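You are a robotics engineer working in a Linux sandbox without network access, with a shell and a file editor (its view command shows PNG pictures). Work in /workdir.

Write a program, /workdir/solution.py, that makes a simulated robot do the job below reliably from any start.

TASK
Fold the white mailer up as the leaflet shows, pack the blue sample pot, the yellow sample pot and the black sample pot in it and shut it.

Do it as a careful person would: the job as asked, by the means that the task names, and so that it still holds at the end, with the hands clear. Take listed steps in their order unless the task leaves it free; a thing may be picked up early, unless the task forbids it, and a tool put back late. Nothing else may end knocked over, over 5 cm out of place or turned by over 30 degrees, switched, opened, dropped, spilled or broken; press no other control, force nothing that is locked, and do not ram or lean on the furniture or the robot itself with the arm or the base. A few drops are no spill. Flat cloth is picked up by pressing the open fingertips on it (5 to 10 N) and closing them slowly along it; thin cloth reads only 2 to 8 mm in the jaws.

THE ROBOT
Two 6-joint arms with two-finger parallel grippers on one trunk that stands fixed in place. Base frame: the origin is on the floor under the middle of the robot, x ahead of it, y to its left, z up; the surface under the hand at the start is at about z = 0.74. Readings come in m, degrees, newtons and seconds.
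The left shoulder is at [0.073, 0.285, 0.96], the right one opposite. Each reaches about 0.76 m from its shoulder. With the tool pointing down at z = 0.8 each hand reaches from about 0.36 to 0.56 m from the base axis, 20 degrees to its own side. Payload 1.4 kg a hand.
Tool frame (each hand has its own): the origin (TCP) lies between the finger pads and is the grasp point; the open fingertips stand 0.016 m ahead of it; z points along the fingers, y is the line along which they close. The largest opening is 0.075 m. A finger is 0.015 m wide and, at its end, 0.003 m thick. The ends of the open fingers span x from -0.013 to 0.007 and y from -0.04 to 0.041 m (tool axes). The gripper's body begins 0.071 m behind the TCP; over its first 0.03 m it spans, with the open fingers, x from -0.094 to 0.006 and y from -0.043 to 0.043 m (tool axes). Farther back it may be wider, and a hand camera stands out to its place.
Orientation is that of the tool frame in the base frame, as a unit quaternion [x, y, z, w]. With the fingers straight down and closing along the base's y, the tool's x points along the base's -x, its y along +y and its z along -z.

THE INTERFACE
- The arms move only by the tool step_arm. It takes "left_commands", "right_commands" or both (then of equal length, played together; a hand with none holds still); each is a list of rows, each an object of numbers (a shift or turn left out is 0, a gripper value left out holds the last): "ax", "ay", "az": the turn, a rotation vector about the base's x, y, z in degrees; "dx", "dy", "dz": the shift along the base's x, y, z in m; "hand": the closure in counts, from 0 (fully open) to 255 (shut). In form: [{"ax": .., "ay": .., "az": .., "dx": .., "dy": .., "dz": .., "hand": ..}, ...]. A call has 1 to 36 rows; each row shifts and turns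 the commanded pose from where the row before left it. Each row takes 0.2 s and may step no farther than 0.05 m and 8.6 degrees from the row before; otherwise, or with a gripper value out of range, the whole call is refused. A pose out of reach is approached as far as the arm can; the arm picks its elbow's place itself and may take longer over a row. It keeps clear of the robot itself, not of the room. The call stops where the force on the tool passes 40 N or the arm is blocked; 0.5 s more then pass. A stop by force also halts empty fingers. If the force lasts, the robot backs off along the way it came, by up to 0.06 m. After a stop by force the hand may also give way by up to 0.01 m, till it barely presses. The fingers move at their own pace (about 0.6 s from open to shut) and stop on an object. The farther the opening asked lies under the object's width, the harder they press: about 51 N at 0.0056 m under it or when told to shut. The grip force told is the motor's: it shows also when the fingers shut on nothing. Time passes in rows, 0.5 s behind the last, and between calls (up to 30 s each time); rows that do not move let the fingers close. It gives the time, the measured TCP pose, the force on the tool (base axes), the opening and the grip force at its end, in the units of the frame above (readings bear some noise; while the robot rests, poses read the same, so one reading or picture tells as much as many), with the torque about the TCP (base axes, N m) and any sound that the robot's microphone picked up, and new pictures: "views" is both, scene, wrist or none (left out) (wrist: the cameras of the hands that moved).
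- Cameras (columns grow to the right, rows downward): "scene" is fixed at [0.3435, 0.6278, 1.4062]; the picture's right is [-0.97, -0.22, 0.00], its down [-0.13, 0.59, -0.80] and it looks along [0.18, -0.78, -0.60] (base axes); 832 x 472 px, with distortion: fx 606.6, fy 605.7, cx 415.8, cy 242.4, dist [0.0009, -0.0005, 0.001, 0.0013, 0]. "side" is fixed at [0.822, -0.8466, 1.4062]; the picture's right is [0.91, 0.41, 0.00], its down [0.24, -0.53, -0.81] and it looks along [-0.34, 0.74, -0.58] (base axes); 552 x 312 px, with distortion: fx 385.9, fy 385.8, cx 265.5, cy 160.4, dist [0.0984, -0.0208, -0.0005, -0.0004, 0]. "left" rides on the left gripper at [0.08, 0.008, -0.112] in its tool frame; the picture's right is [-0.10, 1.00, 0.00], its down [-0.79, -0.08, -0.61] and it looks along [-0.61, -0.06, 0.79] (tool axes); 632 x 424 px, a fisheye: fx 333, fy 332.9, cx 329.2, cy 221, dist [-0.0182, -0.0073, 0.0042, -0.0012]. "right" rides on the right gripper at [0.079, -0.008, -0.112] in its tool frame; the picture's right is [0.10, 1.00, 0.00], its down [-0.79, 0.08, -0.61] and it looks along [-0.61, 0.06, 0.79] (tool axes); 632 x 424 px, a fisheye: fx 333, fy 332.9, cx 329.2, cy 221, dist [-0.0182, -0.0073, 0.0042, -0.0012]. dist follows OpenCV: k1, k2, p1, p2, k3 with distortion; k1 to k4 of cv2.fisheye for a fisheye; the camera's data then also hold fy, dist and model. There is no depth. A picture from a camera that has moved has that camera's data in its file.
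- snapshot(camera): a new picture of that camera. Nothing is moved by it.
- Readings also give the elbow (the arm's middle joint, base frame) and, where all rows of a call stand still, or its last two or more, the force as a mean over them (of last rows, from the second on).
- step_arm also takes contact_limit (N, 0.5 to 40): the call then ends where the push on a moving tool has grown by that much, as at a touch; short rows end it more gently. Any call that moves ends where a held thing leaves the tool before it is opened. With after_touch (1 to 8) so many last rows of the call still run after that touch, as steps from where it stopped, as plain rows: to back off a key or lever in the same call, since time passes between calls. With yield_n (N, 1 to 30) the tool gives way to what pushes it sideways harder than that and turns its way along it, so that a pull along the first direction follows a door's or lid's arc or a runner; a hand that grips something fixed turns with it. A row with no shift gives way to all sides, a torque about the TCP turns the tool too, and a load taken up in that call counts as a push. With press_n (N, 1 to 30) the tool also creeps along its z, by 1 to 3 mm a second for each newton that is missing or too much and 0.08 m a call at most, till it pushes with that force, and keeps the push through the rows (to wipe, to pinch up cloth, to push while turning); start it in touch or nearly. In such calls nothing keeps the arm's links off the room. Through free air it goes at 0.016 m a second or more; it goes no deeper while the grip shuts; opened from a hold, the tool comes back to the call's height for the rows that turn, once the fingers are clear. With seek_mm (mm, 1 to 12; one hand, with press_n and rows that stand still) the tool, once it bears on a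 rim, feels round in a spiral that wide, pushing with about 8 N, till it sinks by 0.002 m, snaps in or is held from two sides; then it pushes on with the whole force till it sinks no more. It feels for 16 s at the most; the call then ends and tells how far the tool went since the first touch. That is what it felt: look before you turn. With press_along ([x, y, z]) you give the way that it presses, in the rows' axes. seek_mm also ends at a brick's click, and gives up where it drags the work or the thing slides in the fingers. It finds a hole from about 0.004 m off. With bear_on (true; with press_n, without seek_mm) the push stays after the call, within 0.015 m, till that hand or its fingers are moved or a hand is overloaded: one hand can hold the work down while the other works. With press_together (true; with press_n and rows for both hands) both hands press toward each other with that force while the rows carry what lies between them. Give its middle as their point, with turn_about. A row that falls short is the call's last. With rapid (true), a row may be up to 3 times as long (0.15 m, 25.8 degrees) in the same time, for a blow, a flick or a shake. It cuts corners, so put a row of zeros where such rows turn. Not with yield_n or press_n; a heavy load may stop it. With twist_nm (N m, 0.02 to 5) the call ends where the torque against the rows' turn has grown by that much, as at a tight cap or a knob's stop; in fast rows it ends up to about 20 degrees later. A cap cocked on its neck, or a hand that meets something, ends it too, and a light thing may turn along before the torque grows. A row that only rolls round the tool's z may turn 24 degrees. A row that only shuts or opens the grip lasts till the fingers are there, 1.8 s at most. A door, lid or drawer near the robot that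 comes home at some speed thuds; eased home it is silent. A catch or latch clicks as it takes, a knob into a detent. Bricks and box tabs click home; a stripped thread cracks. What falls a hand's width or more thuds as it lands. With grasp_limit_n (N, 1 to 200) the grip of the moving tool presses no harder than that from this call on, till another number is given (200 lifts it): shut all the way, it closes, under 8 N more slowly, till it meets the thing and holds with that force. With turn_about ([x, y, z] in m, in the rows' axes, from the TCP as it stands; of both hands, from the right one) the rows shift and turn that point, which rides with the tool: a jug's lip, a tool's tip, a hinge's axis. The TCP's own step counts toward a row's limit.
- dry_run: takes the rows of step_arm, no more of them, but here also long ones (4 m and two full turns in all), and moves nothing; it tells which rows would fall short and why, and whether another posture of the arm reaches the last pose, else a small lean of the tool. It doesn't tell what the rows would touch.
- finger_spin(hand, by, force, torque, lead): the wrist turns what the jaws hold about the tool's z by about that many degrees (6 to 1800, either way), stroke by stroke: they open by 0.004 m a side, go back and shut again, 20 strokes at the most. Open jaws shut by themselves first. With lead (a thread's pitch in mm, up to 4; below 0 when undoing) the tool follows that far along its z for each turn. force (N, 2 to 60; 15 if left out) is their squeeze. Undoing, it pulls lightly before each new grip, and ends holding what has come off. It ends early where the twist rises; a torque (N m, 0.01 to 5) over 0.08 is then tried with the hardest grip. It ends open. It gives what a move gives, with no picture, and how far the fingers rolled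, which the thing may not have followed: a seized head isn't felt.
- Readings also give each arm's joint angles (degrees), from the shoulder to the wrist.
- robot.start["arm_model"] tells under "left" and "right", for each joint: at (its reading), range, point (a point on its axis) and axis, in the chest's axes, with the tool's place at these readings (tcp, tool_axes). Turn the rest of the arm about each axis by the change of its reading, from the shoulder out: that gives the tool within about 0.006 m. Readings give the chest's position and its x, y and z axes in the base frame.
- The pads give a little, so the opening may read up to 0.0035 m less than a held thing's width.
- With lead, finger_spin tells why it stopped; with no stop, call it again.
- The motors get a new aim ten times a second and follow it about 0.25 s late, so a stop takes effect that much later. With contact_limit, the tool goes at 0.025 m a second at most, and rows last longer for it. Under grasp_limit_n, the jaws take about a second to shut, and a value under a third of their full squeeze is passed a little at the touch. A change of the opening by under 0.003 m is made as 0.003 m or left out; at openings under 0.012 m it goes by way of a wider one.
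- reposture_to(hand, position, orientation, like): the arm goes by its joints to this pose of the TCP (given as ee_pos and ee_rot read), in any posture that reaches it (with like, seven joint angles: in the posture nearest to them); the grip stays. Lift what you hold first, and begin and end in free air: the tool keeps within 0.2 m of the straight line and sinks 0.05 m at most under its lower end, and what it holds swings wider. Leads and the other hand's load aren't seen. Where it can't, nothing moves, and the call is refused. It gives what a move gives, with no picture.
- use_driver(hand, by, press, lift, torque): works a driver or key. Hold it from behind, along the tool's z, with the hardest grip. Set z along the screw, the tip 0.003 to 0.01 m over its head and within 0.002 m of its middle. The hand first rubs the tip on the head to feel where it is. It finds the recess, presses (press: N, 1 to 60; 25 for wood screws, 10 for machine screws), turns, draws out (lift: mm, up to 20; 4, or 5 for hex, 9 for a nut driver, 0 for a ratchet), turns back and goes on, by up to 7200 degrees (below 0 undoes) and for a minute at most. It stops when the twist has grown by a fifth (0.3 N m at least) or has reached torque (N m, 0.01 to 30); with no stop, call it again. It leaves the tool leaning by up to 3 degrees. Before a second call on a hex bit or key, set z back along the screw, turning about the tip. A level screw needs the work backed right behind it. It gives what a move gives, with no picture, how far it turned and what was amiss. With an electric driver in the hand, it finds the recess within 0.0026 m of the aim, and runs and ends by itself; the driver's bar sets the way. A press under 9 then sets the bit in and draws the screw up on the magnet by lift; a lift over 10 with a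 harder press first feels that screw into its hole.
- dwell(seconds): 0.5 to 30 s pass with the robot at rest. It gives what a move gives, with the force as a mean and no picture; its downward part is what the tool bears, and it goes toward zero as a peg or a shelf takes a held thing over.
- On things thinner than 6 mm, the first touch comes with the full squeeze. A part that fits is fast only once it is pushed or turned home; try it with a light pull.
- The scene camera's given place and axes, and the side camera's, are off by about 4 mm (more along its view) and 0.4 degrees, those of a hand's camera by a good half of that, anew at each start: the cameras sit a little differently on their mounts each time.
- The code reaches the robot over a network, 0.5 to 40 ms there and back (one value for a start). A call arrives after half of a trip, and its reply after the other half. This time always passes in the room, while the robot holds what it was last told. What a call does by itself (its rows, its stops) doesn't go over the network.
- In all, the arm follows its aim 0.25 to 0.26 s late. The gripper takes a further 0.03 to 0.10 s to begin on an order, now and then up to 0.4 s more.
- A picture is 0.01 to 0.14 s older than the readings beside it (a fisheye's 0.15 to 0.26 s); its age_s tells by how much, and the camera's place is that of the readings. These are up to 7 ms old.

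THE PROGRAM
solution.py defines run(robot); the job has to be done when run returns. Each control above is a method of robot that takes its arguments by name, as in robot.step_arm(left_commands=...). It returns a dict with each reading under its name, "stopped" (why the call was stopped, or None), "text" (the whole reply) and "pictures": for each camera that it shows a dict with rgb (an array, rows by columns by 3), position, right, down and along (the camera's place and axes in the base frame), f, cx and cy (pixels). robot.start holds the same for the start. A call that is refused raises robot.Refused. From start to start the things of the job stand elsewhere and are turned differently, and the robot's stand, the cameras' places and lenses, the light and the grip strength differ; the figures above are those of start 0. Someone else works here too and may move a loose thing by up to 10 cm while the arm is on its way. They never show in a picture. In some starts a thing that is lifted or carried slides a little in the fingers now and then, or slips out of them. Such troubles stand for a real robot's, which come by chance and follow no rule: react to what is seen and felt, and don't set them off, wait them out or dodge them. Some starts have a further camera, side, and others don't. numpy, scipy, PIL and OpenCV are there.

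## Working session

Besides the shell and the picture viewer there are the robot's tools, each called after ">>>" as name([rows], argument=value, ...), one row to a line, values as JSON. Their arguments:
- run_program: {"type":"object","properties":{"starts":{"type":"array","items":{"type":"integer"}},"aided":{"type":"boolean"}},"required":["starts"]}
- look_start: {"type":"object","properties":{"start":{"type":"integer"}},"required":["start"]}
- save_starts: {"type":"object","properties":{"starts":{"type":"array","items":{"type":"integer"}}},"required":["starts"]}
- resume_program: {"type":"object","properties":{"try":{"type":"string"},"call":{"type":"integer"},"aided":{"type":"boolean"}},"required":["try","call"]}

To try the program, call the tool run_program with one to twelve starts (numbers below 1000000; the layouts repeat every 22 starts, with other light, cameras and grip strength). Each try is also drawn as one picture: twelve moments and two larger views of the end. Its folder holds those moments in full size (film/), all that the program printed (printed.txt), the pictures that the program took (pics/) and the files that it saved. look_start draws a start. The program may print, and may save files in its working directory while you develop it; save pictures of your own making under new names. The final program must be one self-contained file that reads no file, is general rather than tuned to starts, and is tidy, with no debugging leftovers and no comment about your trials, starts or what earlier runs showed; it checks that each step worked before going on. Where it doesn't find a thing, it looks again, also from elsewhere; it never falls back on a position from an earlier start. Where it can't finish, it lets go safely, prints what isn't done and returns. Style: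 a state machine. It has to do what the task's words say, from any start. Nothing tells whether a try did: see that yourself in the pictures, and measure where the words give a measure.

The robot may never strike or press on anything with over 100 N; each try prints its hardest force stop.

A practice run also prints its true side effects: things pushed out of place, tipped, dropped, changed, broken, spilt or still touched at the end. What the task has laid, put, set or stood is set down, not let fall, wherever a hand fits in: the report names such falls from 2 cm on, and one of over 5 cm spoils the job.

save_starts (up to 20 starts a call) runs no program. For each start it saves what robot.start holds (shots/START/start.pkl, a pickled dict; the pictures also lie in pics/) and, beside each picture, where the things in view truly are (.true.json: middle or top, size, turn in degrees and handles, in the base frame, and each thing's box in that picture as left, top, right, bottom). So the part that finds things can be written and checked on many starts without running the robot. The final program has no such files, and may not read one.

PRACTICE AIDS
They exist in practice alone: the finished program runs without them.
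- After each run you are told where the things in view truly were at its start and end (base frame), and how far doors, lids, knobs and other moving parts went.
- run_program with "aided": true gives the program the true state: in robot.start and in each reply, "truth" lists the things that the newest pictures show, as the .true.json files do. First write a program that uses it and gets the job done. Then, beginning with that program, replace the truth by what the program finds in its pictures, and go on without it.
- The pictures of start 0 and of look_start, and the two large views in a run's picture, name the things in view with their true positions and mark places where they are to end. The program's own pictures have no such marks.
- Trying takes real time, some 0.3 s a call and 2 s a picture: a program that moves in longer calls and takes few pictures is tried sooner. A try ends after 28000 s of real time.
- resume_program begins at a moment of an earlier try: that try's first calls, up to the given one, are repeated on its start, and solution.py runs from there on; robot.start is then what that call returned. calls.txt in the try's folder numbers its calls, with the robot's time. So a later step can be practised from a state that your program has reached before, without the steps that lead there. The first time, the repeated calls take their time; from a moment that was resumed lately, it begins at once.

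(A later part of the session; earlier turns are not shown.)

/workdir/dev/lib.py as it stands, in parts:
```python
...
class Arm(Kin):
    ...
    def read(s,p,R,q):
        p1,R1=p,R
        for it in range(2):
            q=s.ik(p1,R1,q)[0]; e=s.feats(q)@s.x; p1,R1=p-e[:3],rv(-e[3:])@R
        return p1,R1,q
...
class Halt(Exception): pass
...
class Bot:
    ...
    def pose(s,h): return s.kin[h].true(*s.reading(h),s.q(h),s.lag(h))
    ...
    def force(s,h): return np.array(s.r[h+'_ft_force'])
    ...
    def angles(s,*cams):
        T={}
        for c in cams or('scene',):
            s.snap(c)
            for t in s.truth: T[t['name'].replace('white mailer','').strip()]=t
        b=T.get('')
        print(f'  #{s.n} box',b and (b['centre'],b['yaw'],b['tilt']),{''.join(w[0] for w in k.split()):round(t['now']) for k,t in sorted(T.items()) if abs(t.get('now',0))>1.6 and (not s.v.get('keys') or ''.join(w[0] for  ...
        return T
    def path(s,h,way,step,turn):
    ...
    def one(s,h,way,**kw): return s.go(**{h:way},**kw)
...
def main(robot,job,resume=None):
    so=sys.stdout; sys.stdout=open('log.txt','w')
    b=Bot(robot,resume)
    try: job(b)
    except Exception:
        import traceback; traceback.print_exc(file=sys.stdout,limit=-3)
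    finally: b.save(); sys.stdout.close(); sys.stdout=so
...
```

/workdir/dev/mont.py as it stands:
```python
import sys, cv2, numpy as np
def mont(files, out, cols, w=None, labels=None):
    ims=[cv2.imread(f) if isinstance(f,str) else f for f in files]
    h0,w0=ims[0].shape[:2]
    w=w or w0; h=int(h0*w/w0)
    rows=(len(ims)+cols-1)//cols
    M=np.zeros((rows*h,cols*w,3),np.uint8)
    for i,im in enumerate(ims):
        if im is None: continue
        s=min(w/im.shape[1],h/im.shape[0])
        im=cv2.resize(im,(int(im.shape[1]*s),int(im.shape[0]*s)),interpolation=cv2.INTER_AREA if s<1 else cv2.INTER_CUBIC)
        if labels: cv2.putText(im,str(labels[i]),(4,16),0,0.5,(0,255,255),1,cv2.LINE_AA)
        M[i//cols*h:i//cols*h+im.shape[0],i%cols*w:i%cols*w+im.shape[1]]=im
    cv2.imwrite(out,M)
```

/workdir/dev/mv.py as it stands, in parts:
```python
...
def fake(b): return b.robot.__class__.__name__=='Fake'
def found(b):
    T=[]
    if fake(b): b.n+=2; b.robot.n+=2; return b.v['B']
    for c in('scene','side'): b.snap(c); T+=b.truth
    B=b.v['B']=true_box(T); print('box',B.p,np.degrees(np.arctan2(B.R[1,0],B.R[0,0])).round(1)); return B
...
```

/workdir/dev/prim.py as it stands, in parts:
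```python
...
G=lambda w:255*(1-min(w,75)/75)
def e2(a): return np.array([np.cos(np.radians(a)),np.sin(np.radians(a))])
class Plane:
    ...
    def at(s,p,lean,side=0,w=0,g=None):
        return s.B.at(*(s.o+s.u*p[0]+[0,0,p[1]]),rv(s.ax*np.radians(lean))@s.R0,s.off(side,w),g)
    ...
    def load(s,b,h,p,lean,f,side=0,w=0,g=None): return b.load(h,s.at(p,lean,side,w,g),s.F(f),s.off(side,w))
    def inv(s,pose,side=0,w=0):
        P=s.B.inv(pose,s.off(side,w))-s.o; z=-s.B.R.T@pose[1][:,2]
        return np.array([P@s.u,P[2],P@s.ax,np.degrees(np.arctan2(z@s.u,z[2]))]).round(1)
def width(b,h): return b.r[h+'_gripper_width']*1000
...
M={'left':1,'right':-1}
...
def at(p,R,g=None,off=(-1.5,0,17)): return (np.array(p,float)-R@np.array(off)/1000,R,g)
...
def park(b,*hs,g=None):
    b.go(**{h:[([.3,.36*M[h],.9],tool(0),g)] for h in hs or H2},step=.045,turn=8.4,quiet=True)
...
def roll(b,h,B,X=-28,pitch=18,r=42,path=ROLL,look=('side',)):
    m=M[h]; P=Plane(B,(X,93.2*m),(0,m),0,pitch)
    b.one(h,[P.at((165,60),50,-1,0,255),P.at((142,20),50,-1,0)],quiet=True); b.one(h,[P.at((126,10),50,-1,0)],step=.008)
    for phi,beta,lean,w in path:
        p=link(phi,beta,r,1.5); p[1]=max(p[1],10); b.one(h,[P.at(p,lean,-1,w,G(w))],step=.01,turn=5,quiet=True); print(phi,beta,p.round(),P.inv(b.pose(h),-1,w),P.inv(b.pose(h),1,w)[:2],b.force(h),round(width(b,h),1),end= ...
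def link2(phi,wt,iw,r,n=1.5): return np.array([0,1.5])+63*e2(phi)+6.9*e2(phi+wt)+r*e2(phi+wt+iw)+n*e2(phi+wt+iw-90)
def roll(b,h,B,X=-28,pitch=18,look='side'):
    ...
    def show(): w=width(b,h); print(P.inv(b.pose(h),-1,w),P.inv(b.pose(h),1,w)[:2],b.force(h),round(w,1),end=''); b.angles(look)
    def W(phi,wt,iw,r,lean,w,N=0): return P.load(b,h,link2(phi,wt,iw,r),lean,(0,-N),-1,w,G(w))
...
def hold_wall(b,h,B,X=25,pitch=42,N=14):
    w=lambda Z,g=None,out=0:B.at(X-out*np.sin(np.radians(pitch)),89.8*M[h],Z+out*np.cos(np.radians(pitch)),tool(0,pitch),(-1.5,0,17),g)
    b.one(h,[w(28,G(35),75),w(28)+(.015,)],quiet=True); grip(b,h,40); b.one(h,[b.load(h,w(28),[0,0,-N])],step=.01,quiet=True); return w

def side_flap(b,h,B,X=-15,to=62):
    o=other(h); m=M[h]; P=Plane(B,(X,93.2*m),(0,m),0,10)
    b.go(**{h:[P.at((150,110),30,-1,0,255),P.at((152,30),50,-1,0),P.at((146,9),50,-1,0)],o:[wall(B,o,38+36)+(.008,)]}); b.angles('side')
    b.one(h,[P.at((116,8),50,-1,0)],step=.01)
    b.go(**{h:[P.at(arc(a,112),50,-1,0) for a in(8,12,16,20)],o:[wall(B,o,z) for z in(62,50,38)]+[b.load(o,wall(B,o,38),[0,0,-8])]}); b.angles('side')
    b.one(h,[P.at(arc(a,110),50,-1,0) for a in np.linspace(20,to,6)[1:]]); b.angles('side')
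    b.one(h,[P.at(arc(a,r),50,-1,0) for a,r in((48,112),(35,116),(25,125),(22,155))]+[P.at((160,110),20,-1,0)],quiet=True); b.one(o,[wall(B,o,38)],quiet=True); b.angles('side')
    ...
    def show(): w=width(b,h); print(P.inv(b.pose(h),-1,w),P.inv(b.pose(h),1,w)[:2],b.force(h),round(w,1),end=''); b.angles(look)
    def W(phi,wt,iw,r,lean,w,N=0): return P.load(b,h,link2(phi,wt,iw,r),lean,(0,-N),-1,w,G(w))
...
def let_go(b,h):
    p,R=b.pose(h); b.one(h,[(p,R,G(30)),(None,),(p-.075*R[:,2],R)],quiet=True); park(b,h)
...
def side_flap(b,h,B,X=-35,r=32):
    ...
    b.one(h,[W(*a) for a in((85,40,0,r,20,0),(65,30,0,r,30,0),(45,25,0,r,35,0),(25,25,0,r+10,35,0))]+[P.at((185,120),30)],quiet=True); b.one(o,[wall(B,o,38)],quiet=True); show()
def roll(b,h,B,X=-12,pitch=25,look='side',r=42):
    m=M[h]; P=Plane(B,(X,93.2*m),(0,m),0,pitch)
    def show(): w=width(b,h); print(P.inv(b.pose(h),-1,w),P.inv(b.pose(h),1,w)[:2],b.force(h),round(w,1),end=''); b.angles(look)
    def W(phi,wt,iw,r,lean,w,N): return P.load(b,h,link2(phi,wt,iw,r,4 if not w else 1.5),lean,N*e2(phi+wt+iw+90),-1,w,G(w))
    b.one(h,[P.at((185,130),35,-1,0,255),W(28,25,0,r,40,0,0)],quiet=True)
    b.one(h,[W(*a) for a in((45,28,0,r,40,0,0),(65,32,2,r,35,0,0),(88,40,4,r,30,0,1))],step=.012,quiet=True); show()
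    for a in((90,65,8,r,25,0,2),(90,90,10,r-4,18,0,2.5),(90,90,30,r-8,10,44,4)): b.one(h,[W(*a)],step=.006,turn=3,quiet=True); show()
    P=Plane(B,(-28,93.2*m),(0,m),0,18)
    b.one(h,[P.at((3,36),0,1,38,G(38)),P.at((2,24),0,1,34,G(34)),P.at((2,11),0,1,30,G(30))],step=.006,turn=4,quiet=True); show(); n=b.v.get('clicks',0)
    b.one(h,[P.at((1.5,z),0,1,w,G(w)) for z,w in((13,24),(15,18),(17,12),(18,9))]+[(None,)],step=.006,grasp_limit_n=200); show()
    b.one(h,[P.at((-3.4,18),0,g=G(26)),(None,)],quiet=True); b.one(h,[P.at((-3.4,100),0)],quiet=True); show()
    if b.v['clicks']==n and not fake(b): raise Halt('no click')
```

>>> resume_program(try="062_start4", call=234, aided=true)

```text
start 4: the program ran to its end; ended at 545 s after 112 calls; force stops 0; side effects: sample box left front ear is still touched; sample box left back ear is still touched; sample box right inner is still touched; picture: runs/064_start4/film.png
truly, at the start (base frame, m): white mailer middle [0.427, -0.021, 0.741], turned -105.0 degrees; blue sample pot middle [0.575, 0.373, 0.752], turned 164.0 degrees; white mailer inside top [0.431, -0.022, 0.743], turned -105.0 degrees; yellow sample pot middle [0.455, -0.353, 0.752], turned 140.0 degrees; black sample pot middle [0.515, -0.263, 0.752], turned 137.0 degrees; white mailer right inner wall middle [0.377, -0.209, 0.741], turned to 0.0 degrees (shut 90.0, open 0.0); white mailer right wall top middle [0.386, -0.176, 0.741], turned to 0.0 degrees (shut 90.0, open 0.0); white mailer left front ear middle [0.369, 0.116, 0.741], turned to -0.0 degrees (shut 90.0, open 0.0); white mailer right outer wall middle [0.395, -0.142, 0.741], turned to 0.0 degrees (shut 90.0, open 0.0); white mailer right front ear middle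 [0.308, -0.111, 0.741], turned to -0.0 degrees (shut 90.0, open 0.0); white mailer front wall middle [0.338, 0.003, 0.741], turned to 0.0 degrees (shut 90.0, open 0.0); white mailer right back ear middle [0.486, -0.158, 0.741], turned to 0.0 degrees (shut 90.0, open 0.0); white mailer left outer wall middle [0.459, 0.1, 0.741], turned to 0.0 degrees (shut 90.0, open 0.0); white mailer left wall top middle [0.468, 0.133, 0.741], turned to 0.0 degrees (shut 90.0, open 0.0); white mailer left inner wall middle [0.477, 0.166, 0.741], turned to 0.0 degrees (shut 90.0, open 0.0); white mailer back wall middle [0.517, -0.045, 0.741], turned to -0.0 degrees (shut 90.0, open 0.0)
truly, at the end (base frame, m): white mailer middle [0.397, -0.001, 0.742], turned -86.0 degrees; blue sample pot middle [0.575, 0.373, 0.752], turned 164.0 degrees; white mailer inside top [0.401, 0.0, 0.744], turned -86.0 degrees; yellow sample pot middle [0.455, -0.353, 0.752], turned 140.0 degrees; black sample pot middle [0.363, -0.425, 0.752], turned 110.0 degrees; white mailer left back ear middle [0.425, 0.094, 0.772], turned to 85.4 degrees (shut 90.0, open 0.0); white mailer left outer wall middle [0.389, 0.115, 0.764], turned to 45.2 degrees (shut 90.0, open 0.0); white mailer left front ear middle [0.356, 0.088, 0.772], turned to 86.2 degrees (shut 90.0, open 0.0); white mailer left wall top middle [0.387, 0.138, 0.789], turned to 21.8 degrees (shut 90.0, open 0.0); white mailer left inner wall middle [0.386, 0.151, 0.821], turned to 1.3 degrees (shut 90.0, open 0.0); white mailer right inner wall middle [0.406, -0.107, 0.818], turned to 31.9 degrees (shut 90.0, open 0.0); white mailer right front ear middle [0.37, -0.094, 0.773], turned to 87.1 degrees (shut 90.0, open 0.0); white mailer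 right wall top middle [0.408, -0.132, 0.795], turned to 57.0 degrees (shut 90.0, open 0.0); white mailer left lid wing middle [0.454, 0.11, 0.865], turned to 1.1 degrees (shut 90.0, open 0.0); white mailer back wall middle [0.459, 0.004, 0.774], turned to 88.8 degrees (shut 90.0, open 0.0); white mailer front wall middle [0.335, -0.005, 0.773], turned to 88.5 degrees (shut 90.0, open 0.0)
truly, parts that move: white mailer right inner wall turns from 90 (shut) to 0 (open) degrees: 0 at the start, 0 to 64.9 on the way, 31.9 at the end; white mailer right wall top turns from 90 (shut) to 0 (open) degrees: 0 at the start, 0 to 98.4 on the way, 57 at the end; white mailer left front ear turns from 90 (shut) to 0 (open) degrees: -0 at the start, -13.1 to 148.5 on the way, 86.2 at the end; white mailer right outer wall turns from 90 (shut) to 0 (open) degrees: 0 at the start, 0 to 90.4 on the way, 89.1 at the end; white mailer right front ear turns from 90 (shut) to 0 (open) degrees: -0 at the start, -13.1 to 147.2 on the way, 87.1 at the end; white mailer front wall turns from 90 (shut) to 0 (open) degrees: 0 at the start, 0 to 91.4 on the way, 88.5 at the end; white mailer right back ear turns from 90 (shut) to 0 (open) degrees: 0 at the start, 0 to 153.5 on the way, 89.5 at the end; white mailer left outer wall turns from 90 (shut) to 0 (open) degrees: 0 at the start, 0 to 90.4 on the way, 45.2 at the end
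```

```bash
cd /workdir; python3 dev/v.py -k side -c 5 -w 320 -s="-20:" | cut -c1-200
```

```text
/workdir/runs/064_start4
[99.  38.8  0.2 48.9] [ 0.9 -2.8 -1.2] [-3.7  6.4 15.5]  #238 box ([0.394, -0.074, 0.742], -86.0, 0) {'fw': 91, 'riw': 10, 'row': 15, 'rwt': 10}
[ -9.2 102.2  -1.9  22.9] [ 3.2 -1.2  0.7] [-2.4  2.  15.3]  #240 box ([0.394, -0.074, 0.742], -86.0, 0) {'fw': 91, 'riw': 5, 'row': 89, 'rwt': 6}
[-19.2 101.4  -1.8  20.8] [ 0.3 -4.   0.9] [-1.5  3.1 15.6]  #242 box ([0.394, -0.074, 0.742], -86.0, 0) {'fw': 91, 'riw': 10, 'row': 90, 'rwt': 13}
[-28.6  95.9  -2.2  20.7] [-2.5 -4.6  2.6] [-1.   3.6 17. ]  #244 box ([0.394, -0.074, 0.742], -86.0, 0) {'fw': 91, 'riw': 13, 'row': 90, 'rwt': 26}
[-37.2  86.1  -2.   20.7] [-0.8 -1.7  4.3] [-3.1  2.1 15.5]  #246 box ([0.394, -0.074, 0.742], -86.0, 0) {'fw': 91, 'riw': 13, 'row': 90, 'rwt': 46}
[181.9 122.5   0.2  30.1] [-1.3  0.9  0.1] [ 2.7 -1.8  2.8]  #249 box ([0.396, -0.075, 0.742], -87.0, 0) {'fw': 91, 'row': 48, 'rwt': 20}
box [0.389 0.081 0.74 ] -0.8

  #261 box ([0.388, 0.08, 0.742], -91.0, 0) {'fw': 89}
box [0.388 0.08  0.74 ] -1.0
True

  #270 box ([0.388, 0.08, 0.742], -91.0, 0) {'fw': 88}
box [0.388 0.08  0.74 ] -0.8
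True
under [36.9  9.6 -3.4 50.5] 21.983933121729972
#275 l (92 114 28) e=(3 -2 3) F=(0 1 1) w=2.2
  #276 box ([0.387, 0.076, 0.742], -91.0, 0) {'fw': 88}
#277 l (93 82 42) e=(20 -10 22) F=(-4 1 7) w=2.2
#278 l (90 60 20) e=(11 2 32) F=(-4 5 8) w=2.2
  #279 box ([0.382, 0.094, 0.742], -95.0, 0) {'fw': 88}
  #283 box ([0.393, 0.084, 0.742], -90.0, 0) {'fw': 88}
box [0.393 0.084 0.74 ] -0.2
#288 l (-57 127 36) e=(-1 -0 1) F=(-1 -0 1) w=1.9 r (-62 -59 41) e=(-0 2 2) F=(-0 -1 -0) w=2.6
#289 l (-41 56 37) e=(3 -1 2) F=(2 -5 3) w=2.2
  #290 box ([0.394, 0.087, 0.742], -89.0, 0) {'fw': 88, 'row': 44, 'rwt': 20}
  #293 box ([0.395, 0.084, 0.743], -91.0, 1) {'fw': 91, 'row': 44, 'rwt': 20}
[98.4 37.6 -3.  49. ] [ 0.9  2.8 -1.3] [-0.3  0.  16.7]  #297 box ([0.392, 0.079, 0.742], -91.0, 0) {'fw': 91, 'liw': 10, 'low': 15, 'lwt': 10, 'row': 44, 'rwt': 20}
[ -8.8 103.3  -0.1  22.8] [-1.7  1.5 -2.2] [-1.5 -0.7 16.6]  #299 box ([0.392, 0.079, 0.742], -91.0, 0) {'fw': 91, 'liw': 5, 'low': 89, 'lwt': 6, 'row': 44, 'rwt': 20}
[-18.1 100.7  -0.6  20.9] [-2.5  3.1  1. ] [-1.1 -1.  15.3]  #301 box ([0.392, 0.079, 0.742], -91.0, 0) {'fw': 91, 'liw': 11, 'low': 90, 'lwt': 13, 'row': 44, 'rwt': 20}
[-27.5  95.7  -0.4  20.6] [0.  2.3 3.6] [-1.3 -0.9 16.8]  #303 box ([0.392, 0.079, 0.742], -91.0, 0) {'fw': 91, 'liw': 13, 'low': 90, 'lwt': 26, 'row': 44, 'rwt': 20}
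[-39.2  84.3  -0.4  21. ] [2.1 0.3 3.7] [-0.1 -0.5 16.2]  #305 box ([0.392, 0.079, 0.742], -91.0, 0) {'fw': 91, 'liw': 13, 'low': 90, 'lwt': 50, 'row': 44, 'rwt': 20}
[180.3 118.7  -0.3  30.7] [ 0.4 -2.1 -0.8] [ 2.7  3.3 -0.4]  #308 box ([0.393, 0.081, 0.742], -91.0, 0) {'fw': 90, 'low': 48, 'lwt': 22, 'row': 44, 'rwt': 20}
box [0.383 0.008 0.74 ] 0.2
box [0.383 0.008 0.74 ] 0.1
  #318 box ([0.383, 0.008, 0.742], -90.0, 0) {'fw': 89, 'low': 47, 'lwt': 22, 'row': 44, 'rwt': 20}
#321 r (56 -88 51) e=(6 6 13) F=(3 2 6) w=2.2
  #322 box ([0.387, 0.008, 0.741], -90.0, 0) {'bw': 43, 'fw': 89, 'row': 44, 'rwt': 20}
#327 l (32 89 30) e=(44 -23 41) F=(-2 1 14) w=2.2
  #328 box ([0.389, 0.009, 0.742], -91.0, 0) {'bw': 89, 'fw': 89, 'low': 46, 'lwt': 22}
box [0.389 0.009 0.74 ] -0.9
[-23.3 100.4  -2.6  29.3] [-23.3 100.4] [-1.8 -3.2  0.4] 0.0  #333 box ([0.389, 0.009, 0.742], -91.0, 0) {'low': 46, 'lwt': 22, 'riw': 5, 'row': 90, 'rwt': 31}
[-39.5  80.5  -2.5  23.5] [-39.5  80.5] [-4.4 -5.2  3. ] 0.0  #335 box ([0.389, 0.009, 0.741], -91.0, 0) {'fw': 89, 'low': 46, 'lwt': 22, 'riw': 11, 'row': 90, 'rwt': 62}
[-41.2  58.7  -2.6  17.3] [-41.2  58.7] [-2.  -2.3  2.4] 0.0  #337 box ([0.389, 0.009, 0.741], -91.0, 0) {'fw': 89, 'low': 46, 'lwt': 22, 'riw': 11, 'row': 90, 'rwt': 95}
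[-57.5  56.5   5.4  14.1] [-15.   46.3] [2.8 7.7 1.4] 43.7  #339 box ([0.393, 0.004, 0.741], -88.0, 0) {'fw': 89, 'low': 46, 'lwt': 22, 'riw': 52, 'row': 89, 'rwt': 98}
[-49.2  30.4  17.    4.3] [-19.2  28.2] [-2.2  0.9  5.4] 30.0  #341 box ([0.392, 0.004, 0.741], -89.0, 0) {'fw': 89, 'low': 46, 'lwt': 22, 'riw': 60, 'row': 89, 'rwt': 98}
#342 r (-14 -65 28) e=(12 23 9) F=(1 4 0) w=8.1
[-32.6  26.9  12.6   4.2] [-24.5  26.3] [1.  3.7 0.1] 8.1  #343 box ([0.392, 0.004, 0.741], -89.0, 0) {'fw': 89, 'low': 46, 'lwt': 22, 'riw': 55, 'row': 89, 'rwt': 98}
[-19.5  96.3  -3.1   0.3] [ 6.8 96.2] [-3.2 -2.1 -1.4] 26.3  #346 box ([0.397, -0.001, 0.742], -86.0, 0) {'bw': 89, 'fw': 88, 'low': 45, 'lwt': 22, 'riw': 32, 'rwt': 57}
Traceback (most recent call last):
  File "/workdir/dev/lib.py", line 167, in main
    try: job(b)
         ~~~^^^
  File "solution.py", line 16, in job
    roll(b,'right',B); park(b,'right'); let_go(b,'left'); B=found(b)
    ~~~~^^^^^^^^^^^^^
  File "/workdir/dev/prim.py", line 206, in roll
    if b.v['clicks']==n and not fake(b): raise Halt('no click')
                                         ^^^^^^^^^^^^^^^^^^^^^^
lib.Halt: no click
```

```bash
cd /workdir; python3 - <<'E'
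s=open('dev/prim.py').read()
s=s.replace("""    for a in((90,65,8,r,25,0,2),(90,90,10,r-4,18,0,2.5),(90,90,30,r-8,10,44,4)): b.one(h,[W(*a)],step=.006,turn=3,quiet=True); show()
""","""    for a in((90,58,8,r-2,12,40,2),(90,88,10,r-8,0,48,2),(90,92,28,r-8,0,44,3)): b.one(h,[W(*a)],step=.006,turn=4,quiet=True); show()
""").replace("def roll(b,h,B,X=-12,pitch=25,","def roll(b,h,B,X=-24,pitch=20,").replace("""    P=Plane(B,(-28,93.2*m),(0,m),0,18)
    b.one(h,[P.at((3,36)""","""    b.one(h,[P.at((3,36)""")
open('dev/prim.py','w').write(s)
E
cat > solution.py <<'E'
import sys; sys.path.insert(0,'/workdir/dev')
from prim import *
def run(robot): main(robot,job,resume=('064_start4',330))
def job(b):
    B=b.v['B']
    roll(b,'right',B); park(b,'right'); let_go(b,'left'); B=found(b)
    w=hold_wall(b,'right',B,N=9); B=found(b)
    roll(b,'left',B,look='scene'); park(b,'left'); let_go(b,'right'); b.angles('side','scene')
E
python3 dev/fake.py 4
```

```text
calls 377 ok
```

>>> resume_program(try="064_start4", call=330, aided=true)

```text
start 4: the program ran to its end; ended at 544 s after 16 calls; force stops 0; side effects: sample box left back ear is still touched; sample box right inner is still touched; sample box left front ear is still touched; sample box flap is still touched; picture: runs/065_start4/film.png
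truly, at the start (base frame, m): white mailer middle [0.427, -0.021, 0.741], turned -105.0 degrees; blue sample pot middle [0.575, 0.373, 0.752], turned 164.0 degrees; white mailer inside top [0.431, -0.022, 0.743], turned -105.0 degrees; yellow sample pot middle [0.455, -0.353, 0.752], turned 140.0 degrees; black sample pot middle [0.515, -0.263, 0.752], turned 137.0 degrees; white mailer right inner wall middle [0.377, -0.209, 0.741], turned to 0.0 degrees (shut 90.0, open 0.0); white mailer right wall top middle [0.386, -0.176, 0.741], turned to 0.0 degrees (shut 90.0, open 0.0); white mailer left front ear middle [0.369, 0.116, 0.741], turned to -0.0 degrees (shut 90.0, open 0.0); white mailer right outer wall middle [0.395, -0.142, 0.741], turned to 0.0 degrees (shut 90.0, open 0.0); white mailer right front ear middle [0.308, -0.111, 0.741], turned to -0.0 degrees (shut 90.0, open 0.0); white mailer front wall middle [0.338, 0.003, 0.741], turned to 0.0 degrees (shut 90.0, open 0.0); white mailer right back ear middle [0.486, -0.158, 0.741], turned to 0.0 degrees (shut 90.0, open 0.0); white mailer left outer wall middle [0.459, 0.1, 0.741], turned to 0.0 degrees (shut 90.0, open 0.0); white mailer left wall top middle [0.468, 0.133, 0.741], turned to 0.0 degrees (shut 90.0, open 0.0); white mailer left inner wall middle [0.477, 0.166, 0.741], turned to 0.0 degrees (shut 90.0, open 0.0); white mailer back wall middle [0.517, -0.045, 0.741], turned to -0.0 degrees (shut 90.0, open 0.0)
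truly, at the end (base frame, m): white mailer middle [0.388, 0.01, 0.741], turned -91.0 degrees; blue sample pot middle [0.575, 0.373, 0.752], turned 164.0 degrees; white mailer inside top [0.392, 0.009, 0.743], turned -91.0 degrees; yellow sample pot middle [0.455, -0.353, 0.752], turned 140.0 degrees; black sample pot middle [0.363, -0.425, 0.752], turned 110.0 degrees; white mailer left back ear middle [0.425, 0.098, 0.772], turned to 92.0 degrees (shut 90.0, open 0.0); white mailer left outer wall middle [0.391, 0.125, 0.764], turned to 46.5 degrees (shut 90.0, open 0.0); white mailer right inner wall middle [0.386, -0.075, 0.826], turned to 2.3 degrees (shut 90.0, open 0.0); white mailer left front ear middle [0.356, 0.101, 0.772], turned to 88.1 degrees (shut 90.0, open 0.0); white mailer left wall top middle [0.392, 0.148, 0.791], turned to 21.8 degrees (shut 90.0, open 0.0); white mailer right wall top middle [0.386, -0.101, 0.804], turned to 65.9 degrees (shut 90.0, open 0.0); white mailer left inner wall middle [0.392, 0.16, 0.823], turned to 1.3 degrees (shut 90.0, open 0.0); white mailer right front ear middle [0.351, -0.08, 0.772], turned to 87.9 degrees (shut 90.0, open 0.0); white mailer right outer wall middle [0.386, -0.094, 0.772], turned to 71.3 degrees (shut 90.0, open 0.0); white mailer right lid wing middle [0.451, -0.097, 0.865], turned to 1.3 degrees (shut 90.0, open 0.0); white mailer left lid wing middle [0.455, 0.114, 0.865], turned to 1.1 degrees (shut 90.0, open 0.0)
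truly, parts that move: white mailer right inner wall turns from 90 (shut) to 0 (open) degrees: 0 at the start, 0 to 13.1 on the way, 2.3 at the end; white mailer right wall top turns from 90 (shut) to 0 (open) degrees: 0 at the start, 0 to 99 on the way, 65.9 at the end; white mailer left front ear turns from 90 (shut) to 0 (open) degrees: -0 at the start, -13 to 148.5 on the way, 88.1 at the end; white mailer right outer wall turns from 90 (shut) to 0 (open) degrees: 0 at the start, 0 to 90.4 on the way, 71.3 at the end; white mailer right front ear turns from 90 (shut) to 0 (open) degrees: -0 at the start, -0 to 90.5 on the way, 87.9 at the end; white mailer front wall turns from 90 (shut) to 0 (open) degrees: 0 at the start, 0 to 91.4 on the way, 88.6 at the end; white mailer right back ear turns from 90 (shut) to 0 (open) degrees: 0 at the start, 0 to 90.3 on the way, 90.1 at the end; white mailer left outer wall turns from 90 (shut) to 0 (open) degrees: 0 at the start, 0 to 90.4 on the way, 46.5 at the end
```

```bash
cd /workdir; python3 dev/v.py -k side -c 5 -w 320 -s="-20:" | cut -c1-200
```

```text
/workdir/runs/065_start4
[-24.6 101.4  -2.3  29.4] [-24.6 101.4] [-3.1 -2.5  0.3] 0.0  #333 box ([0.388, 0.009, 0.742], -91.0, 0) {'low': 46, 'lwt': 22, 'riw': 4, 'row': 90, 'rwt': 30}
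[-50.3  91.2  -2.4  14. ] [-11.5  81.7] [-2.4 -2.   2.1] 40.0  #335 box ([0.388, 0.01, 0.741], -91.0, 0) {'low': 46, 'lwt': 22, 'riw': 12, 'row': 90, 'rwt': 53}
[-43.4  66.7  -2.    0.7] [ 4.7 66.2] [-2.  -1.3  4.5] 48.1  #337 box ([0.388, 0.01, 0.741], -91.0, 0) {'fw': 89, 'low': 46, 'lwt': 22, 'riw': 10, 'row': 79, 'rwt': 90}
[-37.7  64.4  -1.6  -0.4] [ 6.3 64.8] [-1.5  0.8 12.1] 44.0  #339 box ([0.388, 0.01, 0.741], -91.0, 0) {'fw': 89, 'low': 46, 'lwt': 22, 'riw': 6, 'row': 79, 'rwt': 96}
[-28.6  59.3  -1.7  -1.2] [ 2.5 60.1] [-7.3 -2.9 32.6] 31.1  #341 box ([0.388, 0.01, 0.741], -91.0, 0) {'fw': 89, 'low': 46, 'lwt': 22, 'riw': 3, 'row': 82, 'rwt': 97}
#342 r (-23 -81 65) e=(-0 7 46) F=(-8 -3 29) w=9.2
[-17.1  63.6  -0.6   1.3] [-7.9 63.5] [-7.8 -3.1 28.7] 9.2  #343 box ([0.388, 0.01, 0.741], -91.0, 0) {'fw': 89, 'low': 46, 'lwt': 22, 'row': 90, 'rwt': 99}
[-17.4  97.1  -2.3  -0.1] [ 8.9 97.2] [ 3.2  3.7 -0.5] 26.3  #346 box ([0.388, 0.01, 0.741], -91.0, 0) {'low': 46, 'lwt': 22, 'riw': 2, 'row': 71, 'rwt': 66}
Traceback (most recent call last):
  File "/workdir/dev/lib.py", line 167, in main
    try: job(b)
         ~~~^^^
  File "solution.py", line 6, in job
    roll(b,'right',B); park(b,'right'); let_go(b,'left'); B=found(b)
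    ~~~~^^^^^^^^^^^^^
  File "/workdir/dev/prim.py", line 205, in roll
    if b.v['clicks']==n and not fake(b): raise Halt('no click')
                                         ^^^^^^^^^^^^^^^^^^^^^^
lib.Halt: no click
```

```bash
cd /workdir; python3 - <<'E'
s=open('dev/prim.py').read()
s=s.replace("((90,58,8,r-2,12,40,2),(90,88,10,r-8,0,48,2),(90,92,28,r-8,0,44,3))","((90,58,8,r,12,40,1.5),(90,88,10,r,0,64,2),(90,95,25,r,0,60,3),(90,95,42,r,0,40,2))").replace("look='side',r=42):\n    m=M[h]; P=Plane(B,(X,93.2*m),(0,m),0,pitch)\n    def show(): w=width(b,h); print(P.inv(b.pose(h),-1,w),P.inv(b.pose(h),1,w)[:2],b.force(h),round(w,1),end=''); b.angles(look)\n    def W(phi,wt,iw,r,lean,w,N): return P.load(b,h,link2(phi,wt,iw,r,4","look='side',r=35):\n    m=M[h]; P=Plane(B,(X,93.2*m),(0,m),0,pitch)\n    def show(): w=width(b,h); print(P.inv(b.pose(h),-1,w),P.inv(b.pose(h),1,w)[:2],b.force(h),round(w,1),end=''); b.angles(look)\n    def W(phi,wt,iw,r,lean,w,N): return P.load(b,h,link2(phi,wt,iw,r,4").replace("[P.at((3,36),0,1,38,G(38)),P.at((2,24),0,1,34,G(34)),","[P.at((2,24),0,1,32,G(32)),")
open('dev/prim.py','w').write(s)
E
grep -n "^def roll" dev/prim.py; python3 dev/fake.py 4
```

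```text
135:def roll(b,h,B,X=-28,pitch=18,r=42,path=ROLL,look=('side',)):
141:def roll(b,h,B,X=-28,pitch=18,look='side'):
162:def roll(b,h,B,X=-28,pitch=18,look='side'):
174:def roll(b,h,B,X=-28,pitch=18,look='side',r=28):
195:def roll(b,h,B,X=-24,pitch=20,look='side',r=35):
calls 381 ok
```

>>> resume_program(try="064_start4", call=330, aided=true)

```text
start 4: the program ran to its end; ended at 545 s after 18 calls; force stops 0; side effects: sample box left back ear is still touched; sample box left front ear is still touched; sample box flap is still touched; picture: runs/066_start4/film.png
truly, at the start (base frame, m): white mailer middle [0.427, -0.021, 0.741], turned -105.0 degrees; blue sample pot middle [0.575, 0.373, 0.752], turned 164.0 degrees; white mailer inside top [0.431, -0.022, 0.743], turned -105.0 degrees; yellow sample pot middle [0.455, -0.353, 0.752], turned 140.0 degrees; black sample pot middle [0.515, -0.263, 0.752], turned 137.0 degrees; white mailer right inner wall middle [0.377, -0.209, 0.741], turned to 0.0 degrees (shut 90.0, open 0.0); white mailer right wall top middle [0.386, -0.176, 0.741], turned to 0.0 degrees (shut 90.0, open 0.0); white mailer left front ear middle [0.369, 0.116, 0.741], turned to -0.0 degrees (shut 90.0, open 0.0); white mailer right outer wall middle [0.395, -0.142, 0.741], turned to 0.0 degrees (shut 90.0, open 0.0); white mailer right front ear middle [0.308, -0.111, 0.741], turned to -0.0 degrees (shut 90.0, open 0.0); white mailer front wall middle [0.338, 0.003, 0.741], turned to 0.0 degrees (shut 90.0, open 0.0); white mailer right back ear middle [0.486, -0.158, 0.741], turned to 0.0 degrees (shut 90.0, open 0.0); white mailer left outer wall middle [0.459, 0.1, 0.741], turned to 0.0 degrees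 (shut 90.0, open 0.0); white mailer left wall top middle [0.468, 0.133, 0.741], turned to 0.0 degrees (shut 90.0, open 0.0); white mailer left inner wall middle [0.477, 0.166, 0.741], turned to 0.0 degrees (shut 90.0, open 0.0); white mailer back wall middle [0.517, -0.045, 0.741], turned to -0.0 degrees (shut 90.0, open 0.0)
truly, at the end (base frame, m): white mailer middle [0.388, 0.01, 0.742], turned -92.0 degrees; blue sample pot middle [0.575, 0.373, 0.752], turned 164.0 degrees; white mailer inside top [0.392, 0.01, 0.743], turned -92.0 degrees; yellow sample pot middle [0.455, -0.353, 0.752], turned 140.0 degrees; black sample pot middle [0.363, -0.425, 0.752], turned 110.0 degrees; white mailer left back ear middle [0.425, 0.098, 0.772], turned to 92.2 degrees (shut 90.0, open 0.0); white mailer left outer wall middle [0.391, 0.125, 0.764], turned to 46.5 degrees (shut 90.0, open 0.0); white mailer left front ear middle [0.356, 0.101, 0.772], turned to 88.5 degrees (shut 90.0, open 0.0); white mailer left wall top middle [0.392, 0.148, 0.79], turned to 21.8 degrees (shut 90.0, open 0.0); white mailer right inner wall middle [0.385, -0.092, 0.81], turned to 53.3 degrees (shut 90.0, open 0.0); white mailer left inner wall middle [0.392, 0.16, 0.822], turned to 1.3 degrees (shut 90.0, open 0.0); white mailer right wall top middle [0.385, -0.122, 0.795], turned to 53.5 degrees (shut 90.0, open 0.0); white mailer right front ear middle [0.351, -0.081, 0.773], turned to 87.1 degrees (shut 90.0, open 0.0); white mailer right outer wall middle [0.385, -0.103, 0.767], turned to 51.5 degrees (shut 90.0, open 0.0); white mailer right lid wing middle [0.451, -0.097, 0.866], turned to 1.3 degrees (shut 90.0, open 0.0); white mailer back wall middle [0.45, 0.008, 0.774],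 turned to 88.7 degrees (shut 90.0, open 0.0)
truly, parts that move: white mailer right inner wall turns from 90 (shut) to 0 (open) degrees: 0 at the start, 0 to 102.8 on the way, 53.3 at the end; white mailer right wall top turns from 90 (shut) to 0 (open) degrees: 0 at the start, 0 to 99.5 on the way, 53.5 at the end; white mailer left front ear turns from 90 (shut) to 0 (open) degrees: -0 at the start, -0 to 88.5 on the way, 88.5 at the end; white mailer right outer wall turns from 90 (shut) to 0 (open) degrees: 0 at the start, 0 to 90.4 on the way, 51.5 at the end; white mailer right front ear turns from 90 (shut) to 0 (open) degrees: -0 at the start, -0 to 90 on the way, 87.1 at the end; white mailer front wall turns from 90 (shut) to 0 (open) degrees: 0 at the start, 0 to 88.8 on the way, 88.6 at the end; white mailer right back ear turns from 90 (shut) to 0 (open) degrees: 0 at the start, 0 to 90.2 on the way, 89.4 at the end; white mailer left outer wall turns from 90 (shut) to 0 (open) degrees: 0 at the start, 0 to 46.5 on the way, 46.5 at the end
```

```bash
cd /workdir; python3 dev/v.py -k side -c 5 -w 320 -s="-20:" | cut -c1-200
```

```text
/workdir/runs/066_start4
[-19.4  96.2  -2.6  29.5] [-19.4  96.2] [-2.8 -2.3  0.5] 0.0  #333 box ([0.388, 0.009, 0.742], -91.0, 0) {'low': 46, 'lwt': 22, 'riw': 4, 'row': 90, 'rwt': 29}
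[-41.   88.   -1.1  13.5] [-2.1 78.7] [-5.3 -3.1  2.6] 40.0  #335 box ([0.388, 0.01, 0.741], -91.0, 0) {'low': 46, 'lwt': 22, 'riw': 12, 'row': 90, 'rwt': 53}
[-43.6  62.   -2.2   0.8] [20.4 61.3] [-1.5 -2.6  1. ] 64.0  #337 box ([0.388, 0.01, 0.741], -91.0, 0) {'fw': 89, 'low': 46, 'lwt': 22, 'riw': 11, 'row': 83, 'rwt': 92}
[-39.6  52.   -1.9   0.3] [20.3 51.8] [0.4 2.5 5. ] 59.9  #339 box ([0.388, 0.01, 0.741], -91.0, 0) {'fw': 89, 'low': 46, 'lwt': 22, 'riw': 39, 'row': 83, 'rwt': 79}
[-33.   41.3  -1.    0.1] [ 7.3 41.3] [-0.7 -0.7  3.3] 40.3  #341 box ([0.388, 0.01, 0.741], -91.0, 0) {'fw': 89, 'low': 46, 'lwt': 22, 'riw': 44, 'row': 88, 'rwt': 91}
[-30.2  26.3   4.5  -0. ] [-1.3 26.4] [-1.6 -3.8  9.7] 28.9  #343 box ([0.388, 0.01, 0.741], -91.0, 0) {'fw': 89, 'low': 46, 'lwt': 22, 'riw': 54, 'row': 90, 'rwt': 100}
#344 r (-18 -85 29) e=(4 4 9) F=(1 -0 8) w=12.9
[-14.7  27.9   4.9   0.4] [-1.8 27.8] [ 0.9 -0.3  7.7] 12.9  #345 box ([0.388, 0.01, 0.741], -91.0, 0) {'fw': 89, 'low': 46, 'lwt': 22, 'riw': 103, 'row': 90, 'rwt': 71}
[-18.2  98.1  -0.7   0.1] [ 8.1 98.1] [-0.3 -1.4 -1.7] 26.3  #348 box ([0.388, 0.01, 0.742], -92.0, 0) {'bw': 89, 'low': 46, 'lwt': 22, 'riw': 53, 'row': 52, 'rwt': 54}
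Traceback (most recent call last):
  File "/workdir/dev/lib.py", line 167, in main
    try: job(b)
         ~~~^^^
  File "solution.py", line 6, in job
    roll(b,'right',B); park(b,'right'); let_go(b,'left'); B=found(b)
    ~~~~^^^^^^^^^^^^^
  File "/workdir/dev/prim.py", line 205, in roll
    if b.v['clicks']==n and not fake(b): raise Halt('no click')
                                         ^^^^^^^^^^^^^^^^^^^^^^
lib.Halt: no click
```

```bash
cd /workdir; for r in 057 058 059; do echo $r; sed -e "s/box ([^)]*)//" -e "s/'fw': 8., //" -e "s/'bw': [89]., //" runs/${r}_start4/log.txt | cut -c1-150; done; tail -n +5 runs/058_start4/solution.py
```

```text
057
[-6. 92.] [ -8.9 100.8   2.6  51.6] [19.4 65.6] [ 0.1 -2.6  6.4] 45.1  #355  {'rbe': 90, 'rfe': 89, 'riw': 39, 'row': 78, 'rwt': 9}
[-10.  81.] [-12.7  89.5   4.1  51.8] [ 9.9 61.1] [ 1.3 -2.   5.3] 36.3  #357  {'rbe': 90, 'rfe': 89, 'riw': 37, 'row': 87, 'rwt': 8}
[-16.  73.] [-16.2  79.5   4.5  46.5] [ 3.9 58.4] [ 0.  -1.8  5.4] 29.2  #359  {'rbe': 90, 'rfe': 90, 'riw': 46, 'row': 90, 'rwt': 19}
[-18.  65.] [-19.1  69.5   4.1  36.2] [ 0.6 55.2] [-0.4 -2.2  4.5] 24.4  #361  {'rbe': 90, 'rfe': 90, 'riw': 48, 'row': 90, 'rwt': 48}
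#362 r (-21 -83 64) e=(0 0 0) F=(-1 -0 2) w=20.4 stopped in row 2 (right hand): the held thing left the tool; the commanded pose is now the measured o
[-18.  57.] [-19.5  68.2   5.6  31.1] [-2.  57.7] [-0.9 -0.2  1.6] 20.4  #363  {'rbe': 90, 'rfe': 90, 'riw': 44, 'row': 90, 'rwt': 63}
#364 r (-19 -82 64) e=(0 0 0) F=(-0 -0 2) w=17.8 stopped in row 3 (right hand): the held thing left the tool; the commanded pose is now the measured o
[-17.  49.] [-19.5  65.9   7.6  22.7] [-3. 59.] [-0.4 -0.1  2. ] 17.8  #365  {'rbe': 90, 'rfe': 90, 'riw': 39, 'row': 90, 'rwt': 74}
[-8. 38.] [-15.5  58.    7.9   1.6] [-4.  57.7] [-4.9 -3.8 16.5] 11.5  #367  {'rbe': 90, 'rfe': 90, 'riw': 52, 'row': 90, 'rwt': 100}
[-14.4  57.8   8.2   1.5] [-4.  57.5] [-3.7 -4.  17.2] 10.4  #369  {'rbe': 90, 'rfe': 90, 'riw': 60, 'row': 90, 'rwt': 99}
#370 r (-20 -84 54) e=(34 22 54) F=(-6 -4 31) w=10.4
[-14.8  52.1   6.9   1. ] [-4.4 51.9] [-5.6 -4.2 30.8] 10.4  #371  {'rbe': 90, 'rfe': 90, 'riw': 60, 'row': 90, 'rwt': 99}
#372 r (-17 -83 59) e=(0 0 0) F=(0 -1 2) w=11.1 stopped in row 6 (right hand): the force on the tool passed its limit at 40 N (the readings are from a
[-15.8  57.3  10.3   1.1] [-4.7 57.1] [ 0.2 -0.8  1.6] 11.1  #373  {'rbe': 90, 'rfe': 90, 'riw': 60, 'row': 90, 'rwt': 99}
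#374 r (-17 -82 57) e=(9 6 30) F=(-4 -3 24) w=11.1
[-16.8  55.5   9.8   1.4] [-5.7 55.3] [-4.  -3.  24.5] 11.1  #375  {'rbe': 90, 'rfe': 90, 'riw': 60, 'row': 90, 'rwt': 99}
#376 r (-25 -78 24) e=(2 3 -2) F=(1 -1 3) w=30.0
[-30.4  23.2   2.    0.7] [-0.4 22.8] [ 0.8 -1.   3.2] 30.0  #377  {'rbe': 90, 'rfe': 90, 'riw': 59, 'row': 89, 'rwt': 98}
058
box [0.387 0.014 0.74 ] 4.1
#380 l (23 86 30) e=(34 -23 36) F=(-1 2 15) w=2.2
#381 r (-30 -83 24) e=(2 4 5) F=(-3 -2 7) w=22.6
[-21.7  22.2  -3.3   0.3] [ 0.9 22. ] [-3.2 -2.4  7.2] 22.6 []  #382  {'rbe': 90, 'rfe': 90, 'riw': 67, 'row': 90, 'rwt': 94}
#383 r (-30 -83 24) e=(2 6 5) F=(-1 -0 8) w=22.6
[-21.4  22.7  -3.    0.3] [ 1.2 22.5] [-0.9 -0.1  7.7] 22.6 []  #384  {'rbe': 90, 'rfe': 90, 'riw': 68, 'row': 90, 'rwt': 94}
#385 r (-30 -84 24) e=(2 8 5) F=(-2 -0 7) w=21.5
[-20.1  22.5  -2.9   0.6] [ 1.4 22.2] [-2.1 -0.4  7.2] 21.5 []  #386  {'rbe': 90, 'rfe': 90, 'riw': 73, 'row': 89, 'rwt': 91}
[-19.7  22.5  -2.7   0.6] [ 1.  22.2] [-1.3 -1.6  7. ] 20.7 []  #388  {'rbe': 90, 'rfe': 90, 'riw': 77, 'row': 90, 'rwt': 87}
#389 r (-32 -84 19) e=(29 24 39) F=(-5 -4 25) w=20.0
[-19.1  17.8  -5.1   0.5] [ 0.9 17.5] [-5.  -4.6 25.5] 20.0 []  #390  {'rbe': 90, 'rfe': 90, 'riw': 81, 'row': 90, 'rwt': 84}
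#391 r (-29 -84 24) e=(-2 4 2) F=(0 -2 8) w=18.9
[-18.2  22.5  -2.4   0.7] [ 0.7 22.2] [ 0.3 -1.5  8.3] 18.9 []  #392  {'rbe': 90, 'rfe': 90, 'riw': 86, 'row': 90, 'rwt': 81}
#393 r (-28 -80 23) e=(-1 3 -3) F=(-2 -1 2) w=30.0
[-28.   22.   -1.5   1. ] [ 2.  21.5] [-1.9 -1.4  2.1] 30.0 []  #394  {'rbe': 89, 'rfe': 89, 'riw': 74, 'row': 88, 'rwt': 82}
059
#395 r (-27 -79 13) e=(-0 1 -1) F=(-2 -2 4) w=30.0
[-29.1  11.3  -0.5   0.5] [ 0.9 11.1] [-1.4 -1.9  3.9] 30.0  #396  {'rfe': 90, 'riw': 71, 'row': 89, 'rwt': 88}
#397 r (-25 -89 14) e=(0 0 0) F=(-2 -2 0) w=12.2 heard: click, click stopped in row 5 (right hand): the held thing left the tool; the commanded pose i
[-10.7  13.    1.8  -0.8] [ 1.5 13.2] [-2.3 -2.5  0.1] 12.2  #398  {'rfe': 90, 'riw': 99, 'row': 90, 'rwt': 80}
[-6.8 13.   2.5 -0.9] [ 2.1 13.1] [ 1.1  0.1 -0.3] 8.9  #400  {'rfe': 90, 'riw': 99, 'row': 90, 'rwt': 81}
#401 r (-26 -90 12) e=(40 22 36) F=(-1 -0 18) w=8.9
[-8.  10.5  0.9 -0.6] [ 0.9 10.7] [-0.5 -0.4 17.8] 8.9  #402  {'rfe': 90, 'riw': 99, 'row': 90, 'rwt': 81}
#403 r (-25 -92 14) e=(2 -1 -5) F=(0 -1 -0) w=8.9
[-6.1 12.8  1.6 -0.4] [ 2.8 12.9] [ 0.2 -0.7 -0.5] 8.9  #404  {'rfe': 90, 'riw': 99, 'row': 90, 'rwt': 81}
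#405 r (-27 -90 16) e=(-0 -6 -5) F=(2 0 -1) w=30.0
[-18.   14.2  -0.1  -0.8] [12.  14.5] [ 2.1  0.4 -0.9] 30.0  #406  {'rfe': 90, 'riw': 98, 'row': 90, 'rwt': 81}
    B=found(b); h='right'; P=Plane(B,(-28,-93.2),(0,-1),0,18)
    def show(): w=width(b,h); print(P.inv(b.pose(h),-1,w),P.inv(b.pose(h),1,w)[:2],b.force(h),round(w,1),[k for k in b.r if 'sound' in k],end=''); b.angles('side')
    b.one('left',[b.load('left',b.pose('left'),[0,0,-10])])
    for w in(20,14,9):
        b.one(h,[P.load(b,h,(1.5,22),0,(0,-2),1,w,G(w)),(None,)],step=.006); show()
    grip(b,h,30); show()
    b.one(h,[P.load(b,h,(-3.4,14),0,(0,-14))],step=.005); show()
    b.one(h,[P.at((-3.4,20),0)],step=.005); show()
    b.one(h,[P.at((-10,25),0,g=G(30)),(None,),(None,)]); show()
```

```bash
cd /workdir; python3 - <<'E'
s=open('dev/prim.py').read()
i=s.index("ROLL=["); j=s.index("def link2"); s=s[:i]+s[j:]
import re
while s.count("def roll(")>0:
    i=s.index("def roll("); m=re.search(r"\ndef ",s[i:]); s=s[:i]+(s[i+m.start()+1:] if m else '')
i=s.index("def side_flap("); m=re.search(r"\ndef ",s[i:]); s=s[:i]+s[i+m.start()+1:]
s+='''def roll(b,h,B,X=-24,pitch=20,look='side',r=35):
    m=M[h]; P=Plane(B,(X,93.2*m),(0,m),0,pitch)
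    def show(): w=width(b,h); print(P.inv(b.pose(h),-1,w),P.inv(b.pose(h),1,w)[:2],b.force(h),round(w,1),end=''); b.angles(look)
    def W(phi,wt,iw,r,lean,w,N): return P.load(b,h,link2(phi,wt,iw,r,4 if not w else 1.5),lean,N*e2(phi+wt+iw+90),-1,w,G(w))
    b.one(h,[P.at((185,130),35,-1,0,255),W(28,25,0,r,40,0,0)],quiet=True)
    b.one(h,[W(*a) for a in((45,28,0,r,40,0,0),(65,32,2,r,35,0,0),(88,40,4,r,30,0,1))],step=.012,quiet=True)
    b.one(h,[W(*a) for a in((90,58,8,r,12,40,1.5),(90,88,10,r,0,64,2),(90,95,25,r,0,60,3),(90,95,42,r,0,44,2))],step=.006,turn=4,quiet=True); show()
    b.one(h,[P.load(b,h,(8,z),0,(0,-3),1,w,G(w)) for z,w in((24,40),(7,38))],step=.006,quiet=True); show(); n=b.v.get('clicks',0)
    b.one(h,[P.at((u,z),0,1,w,G(w)) for u,z,w in((4,8,30),(2,9,24),(1.5,10,18),(1.5,10,12),(1.5,10,7))]+[(None,)],step=.006,grasp_limit_n=200); show()
    b.one(h,[P.at((-3.4,14),0,g=G(26)),(None,)],quiet=True); b.one(h,[P.at((-3.4,100),0)],quiet=True); show()
    if b.v['clicks']==n and not fake(b): raise Halt('no click')
'''
open('dev/prim.py','w').write(s)
E
grep -n "^def \(roll\|side_flap\|let_go\|hold_wall\|link2\)" dev/prim.py; python3 dev/fake.py 4
```

```text
134:def link2(phi,wt,iw,r,n=1.5): return np.array([0,1.5])+63*e2(phi)+6.9*e2(phi+wt)+r*e2(phi+wt+iw)+n*e2(phi+wt+iw-90)
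135:def hold_wall(b,h,B,X=25,pitch=42,N=14):
139:def let_go(b,h):
141:def side_flap(b,h,B,X=-35,r=32):
151:def roll(b,h,B,X=-24,pitch=20,look='side',r=35):
calls 367 ok
```

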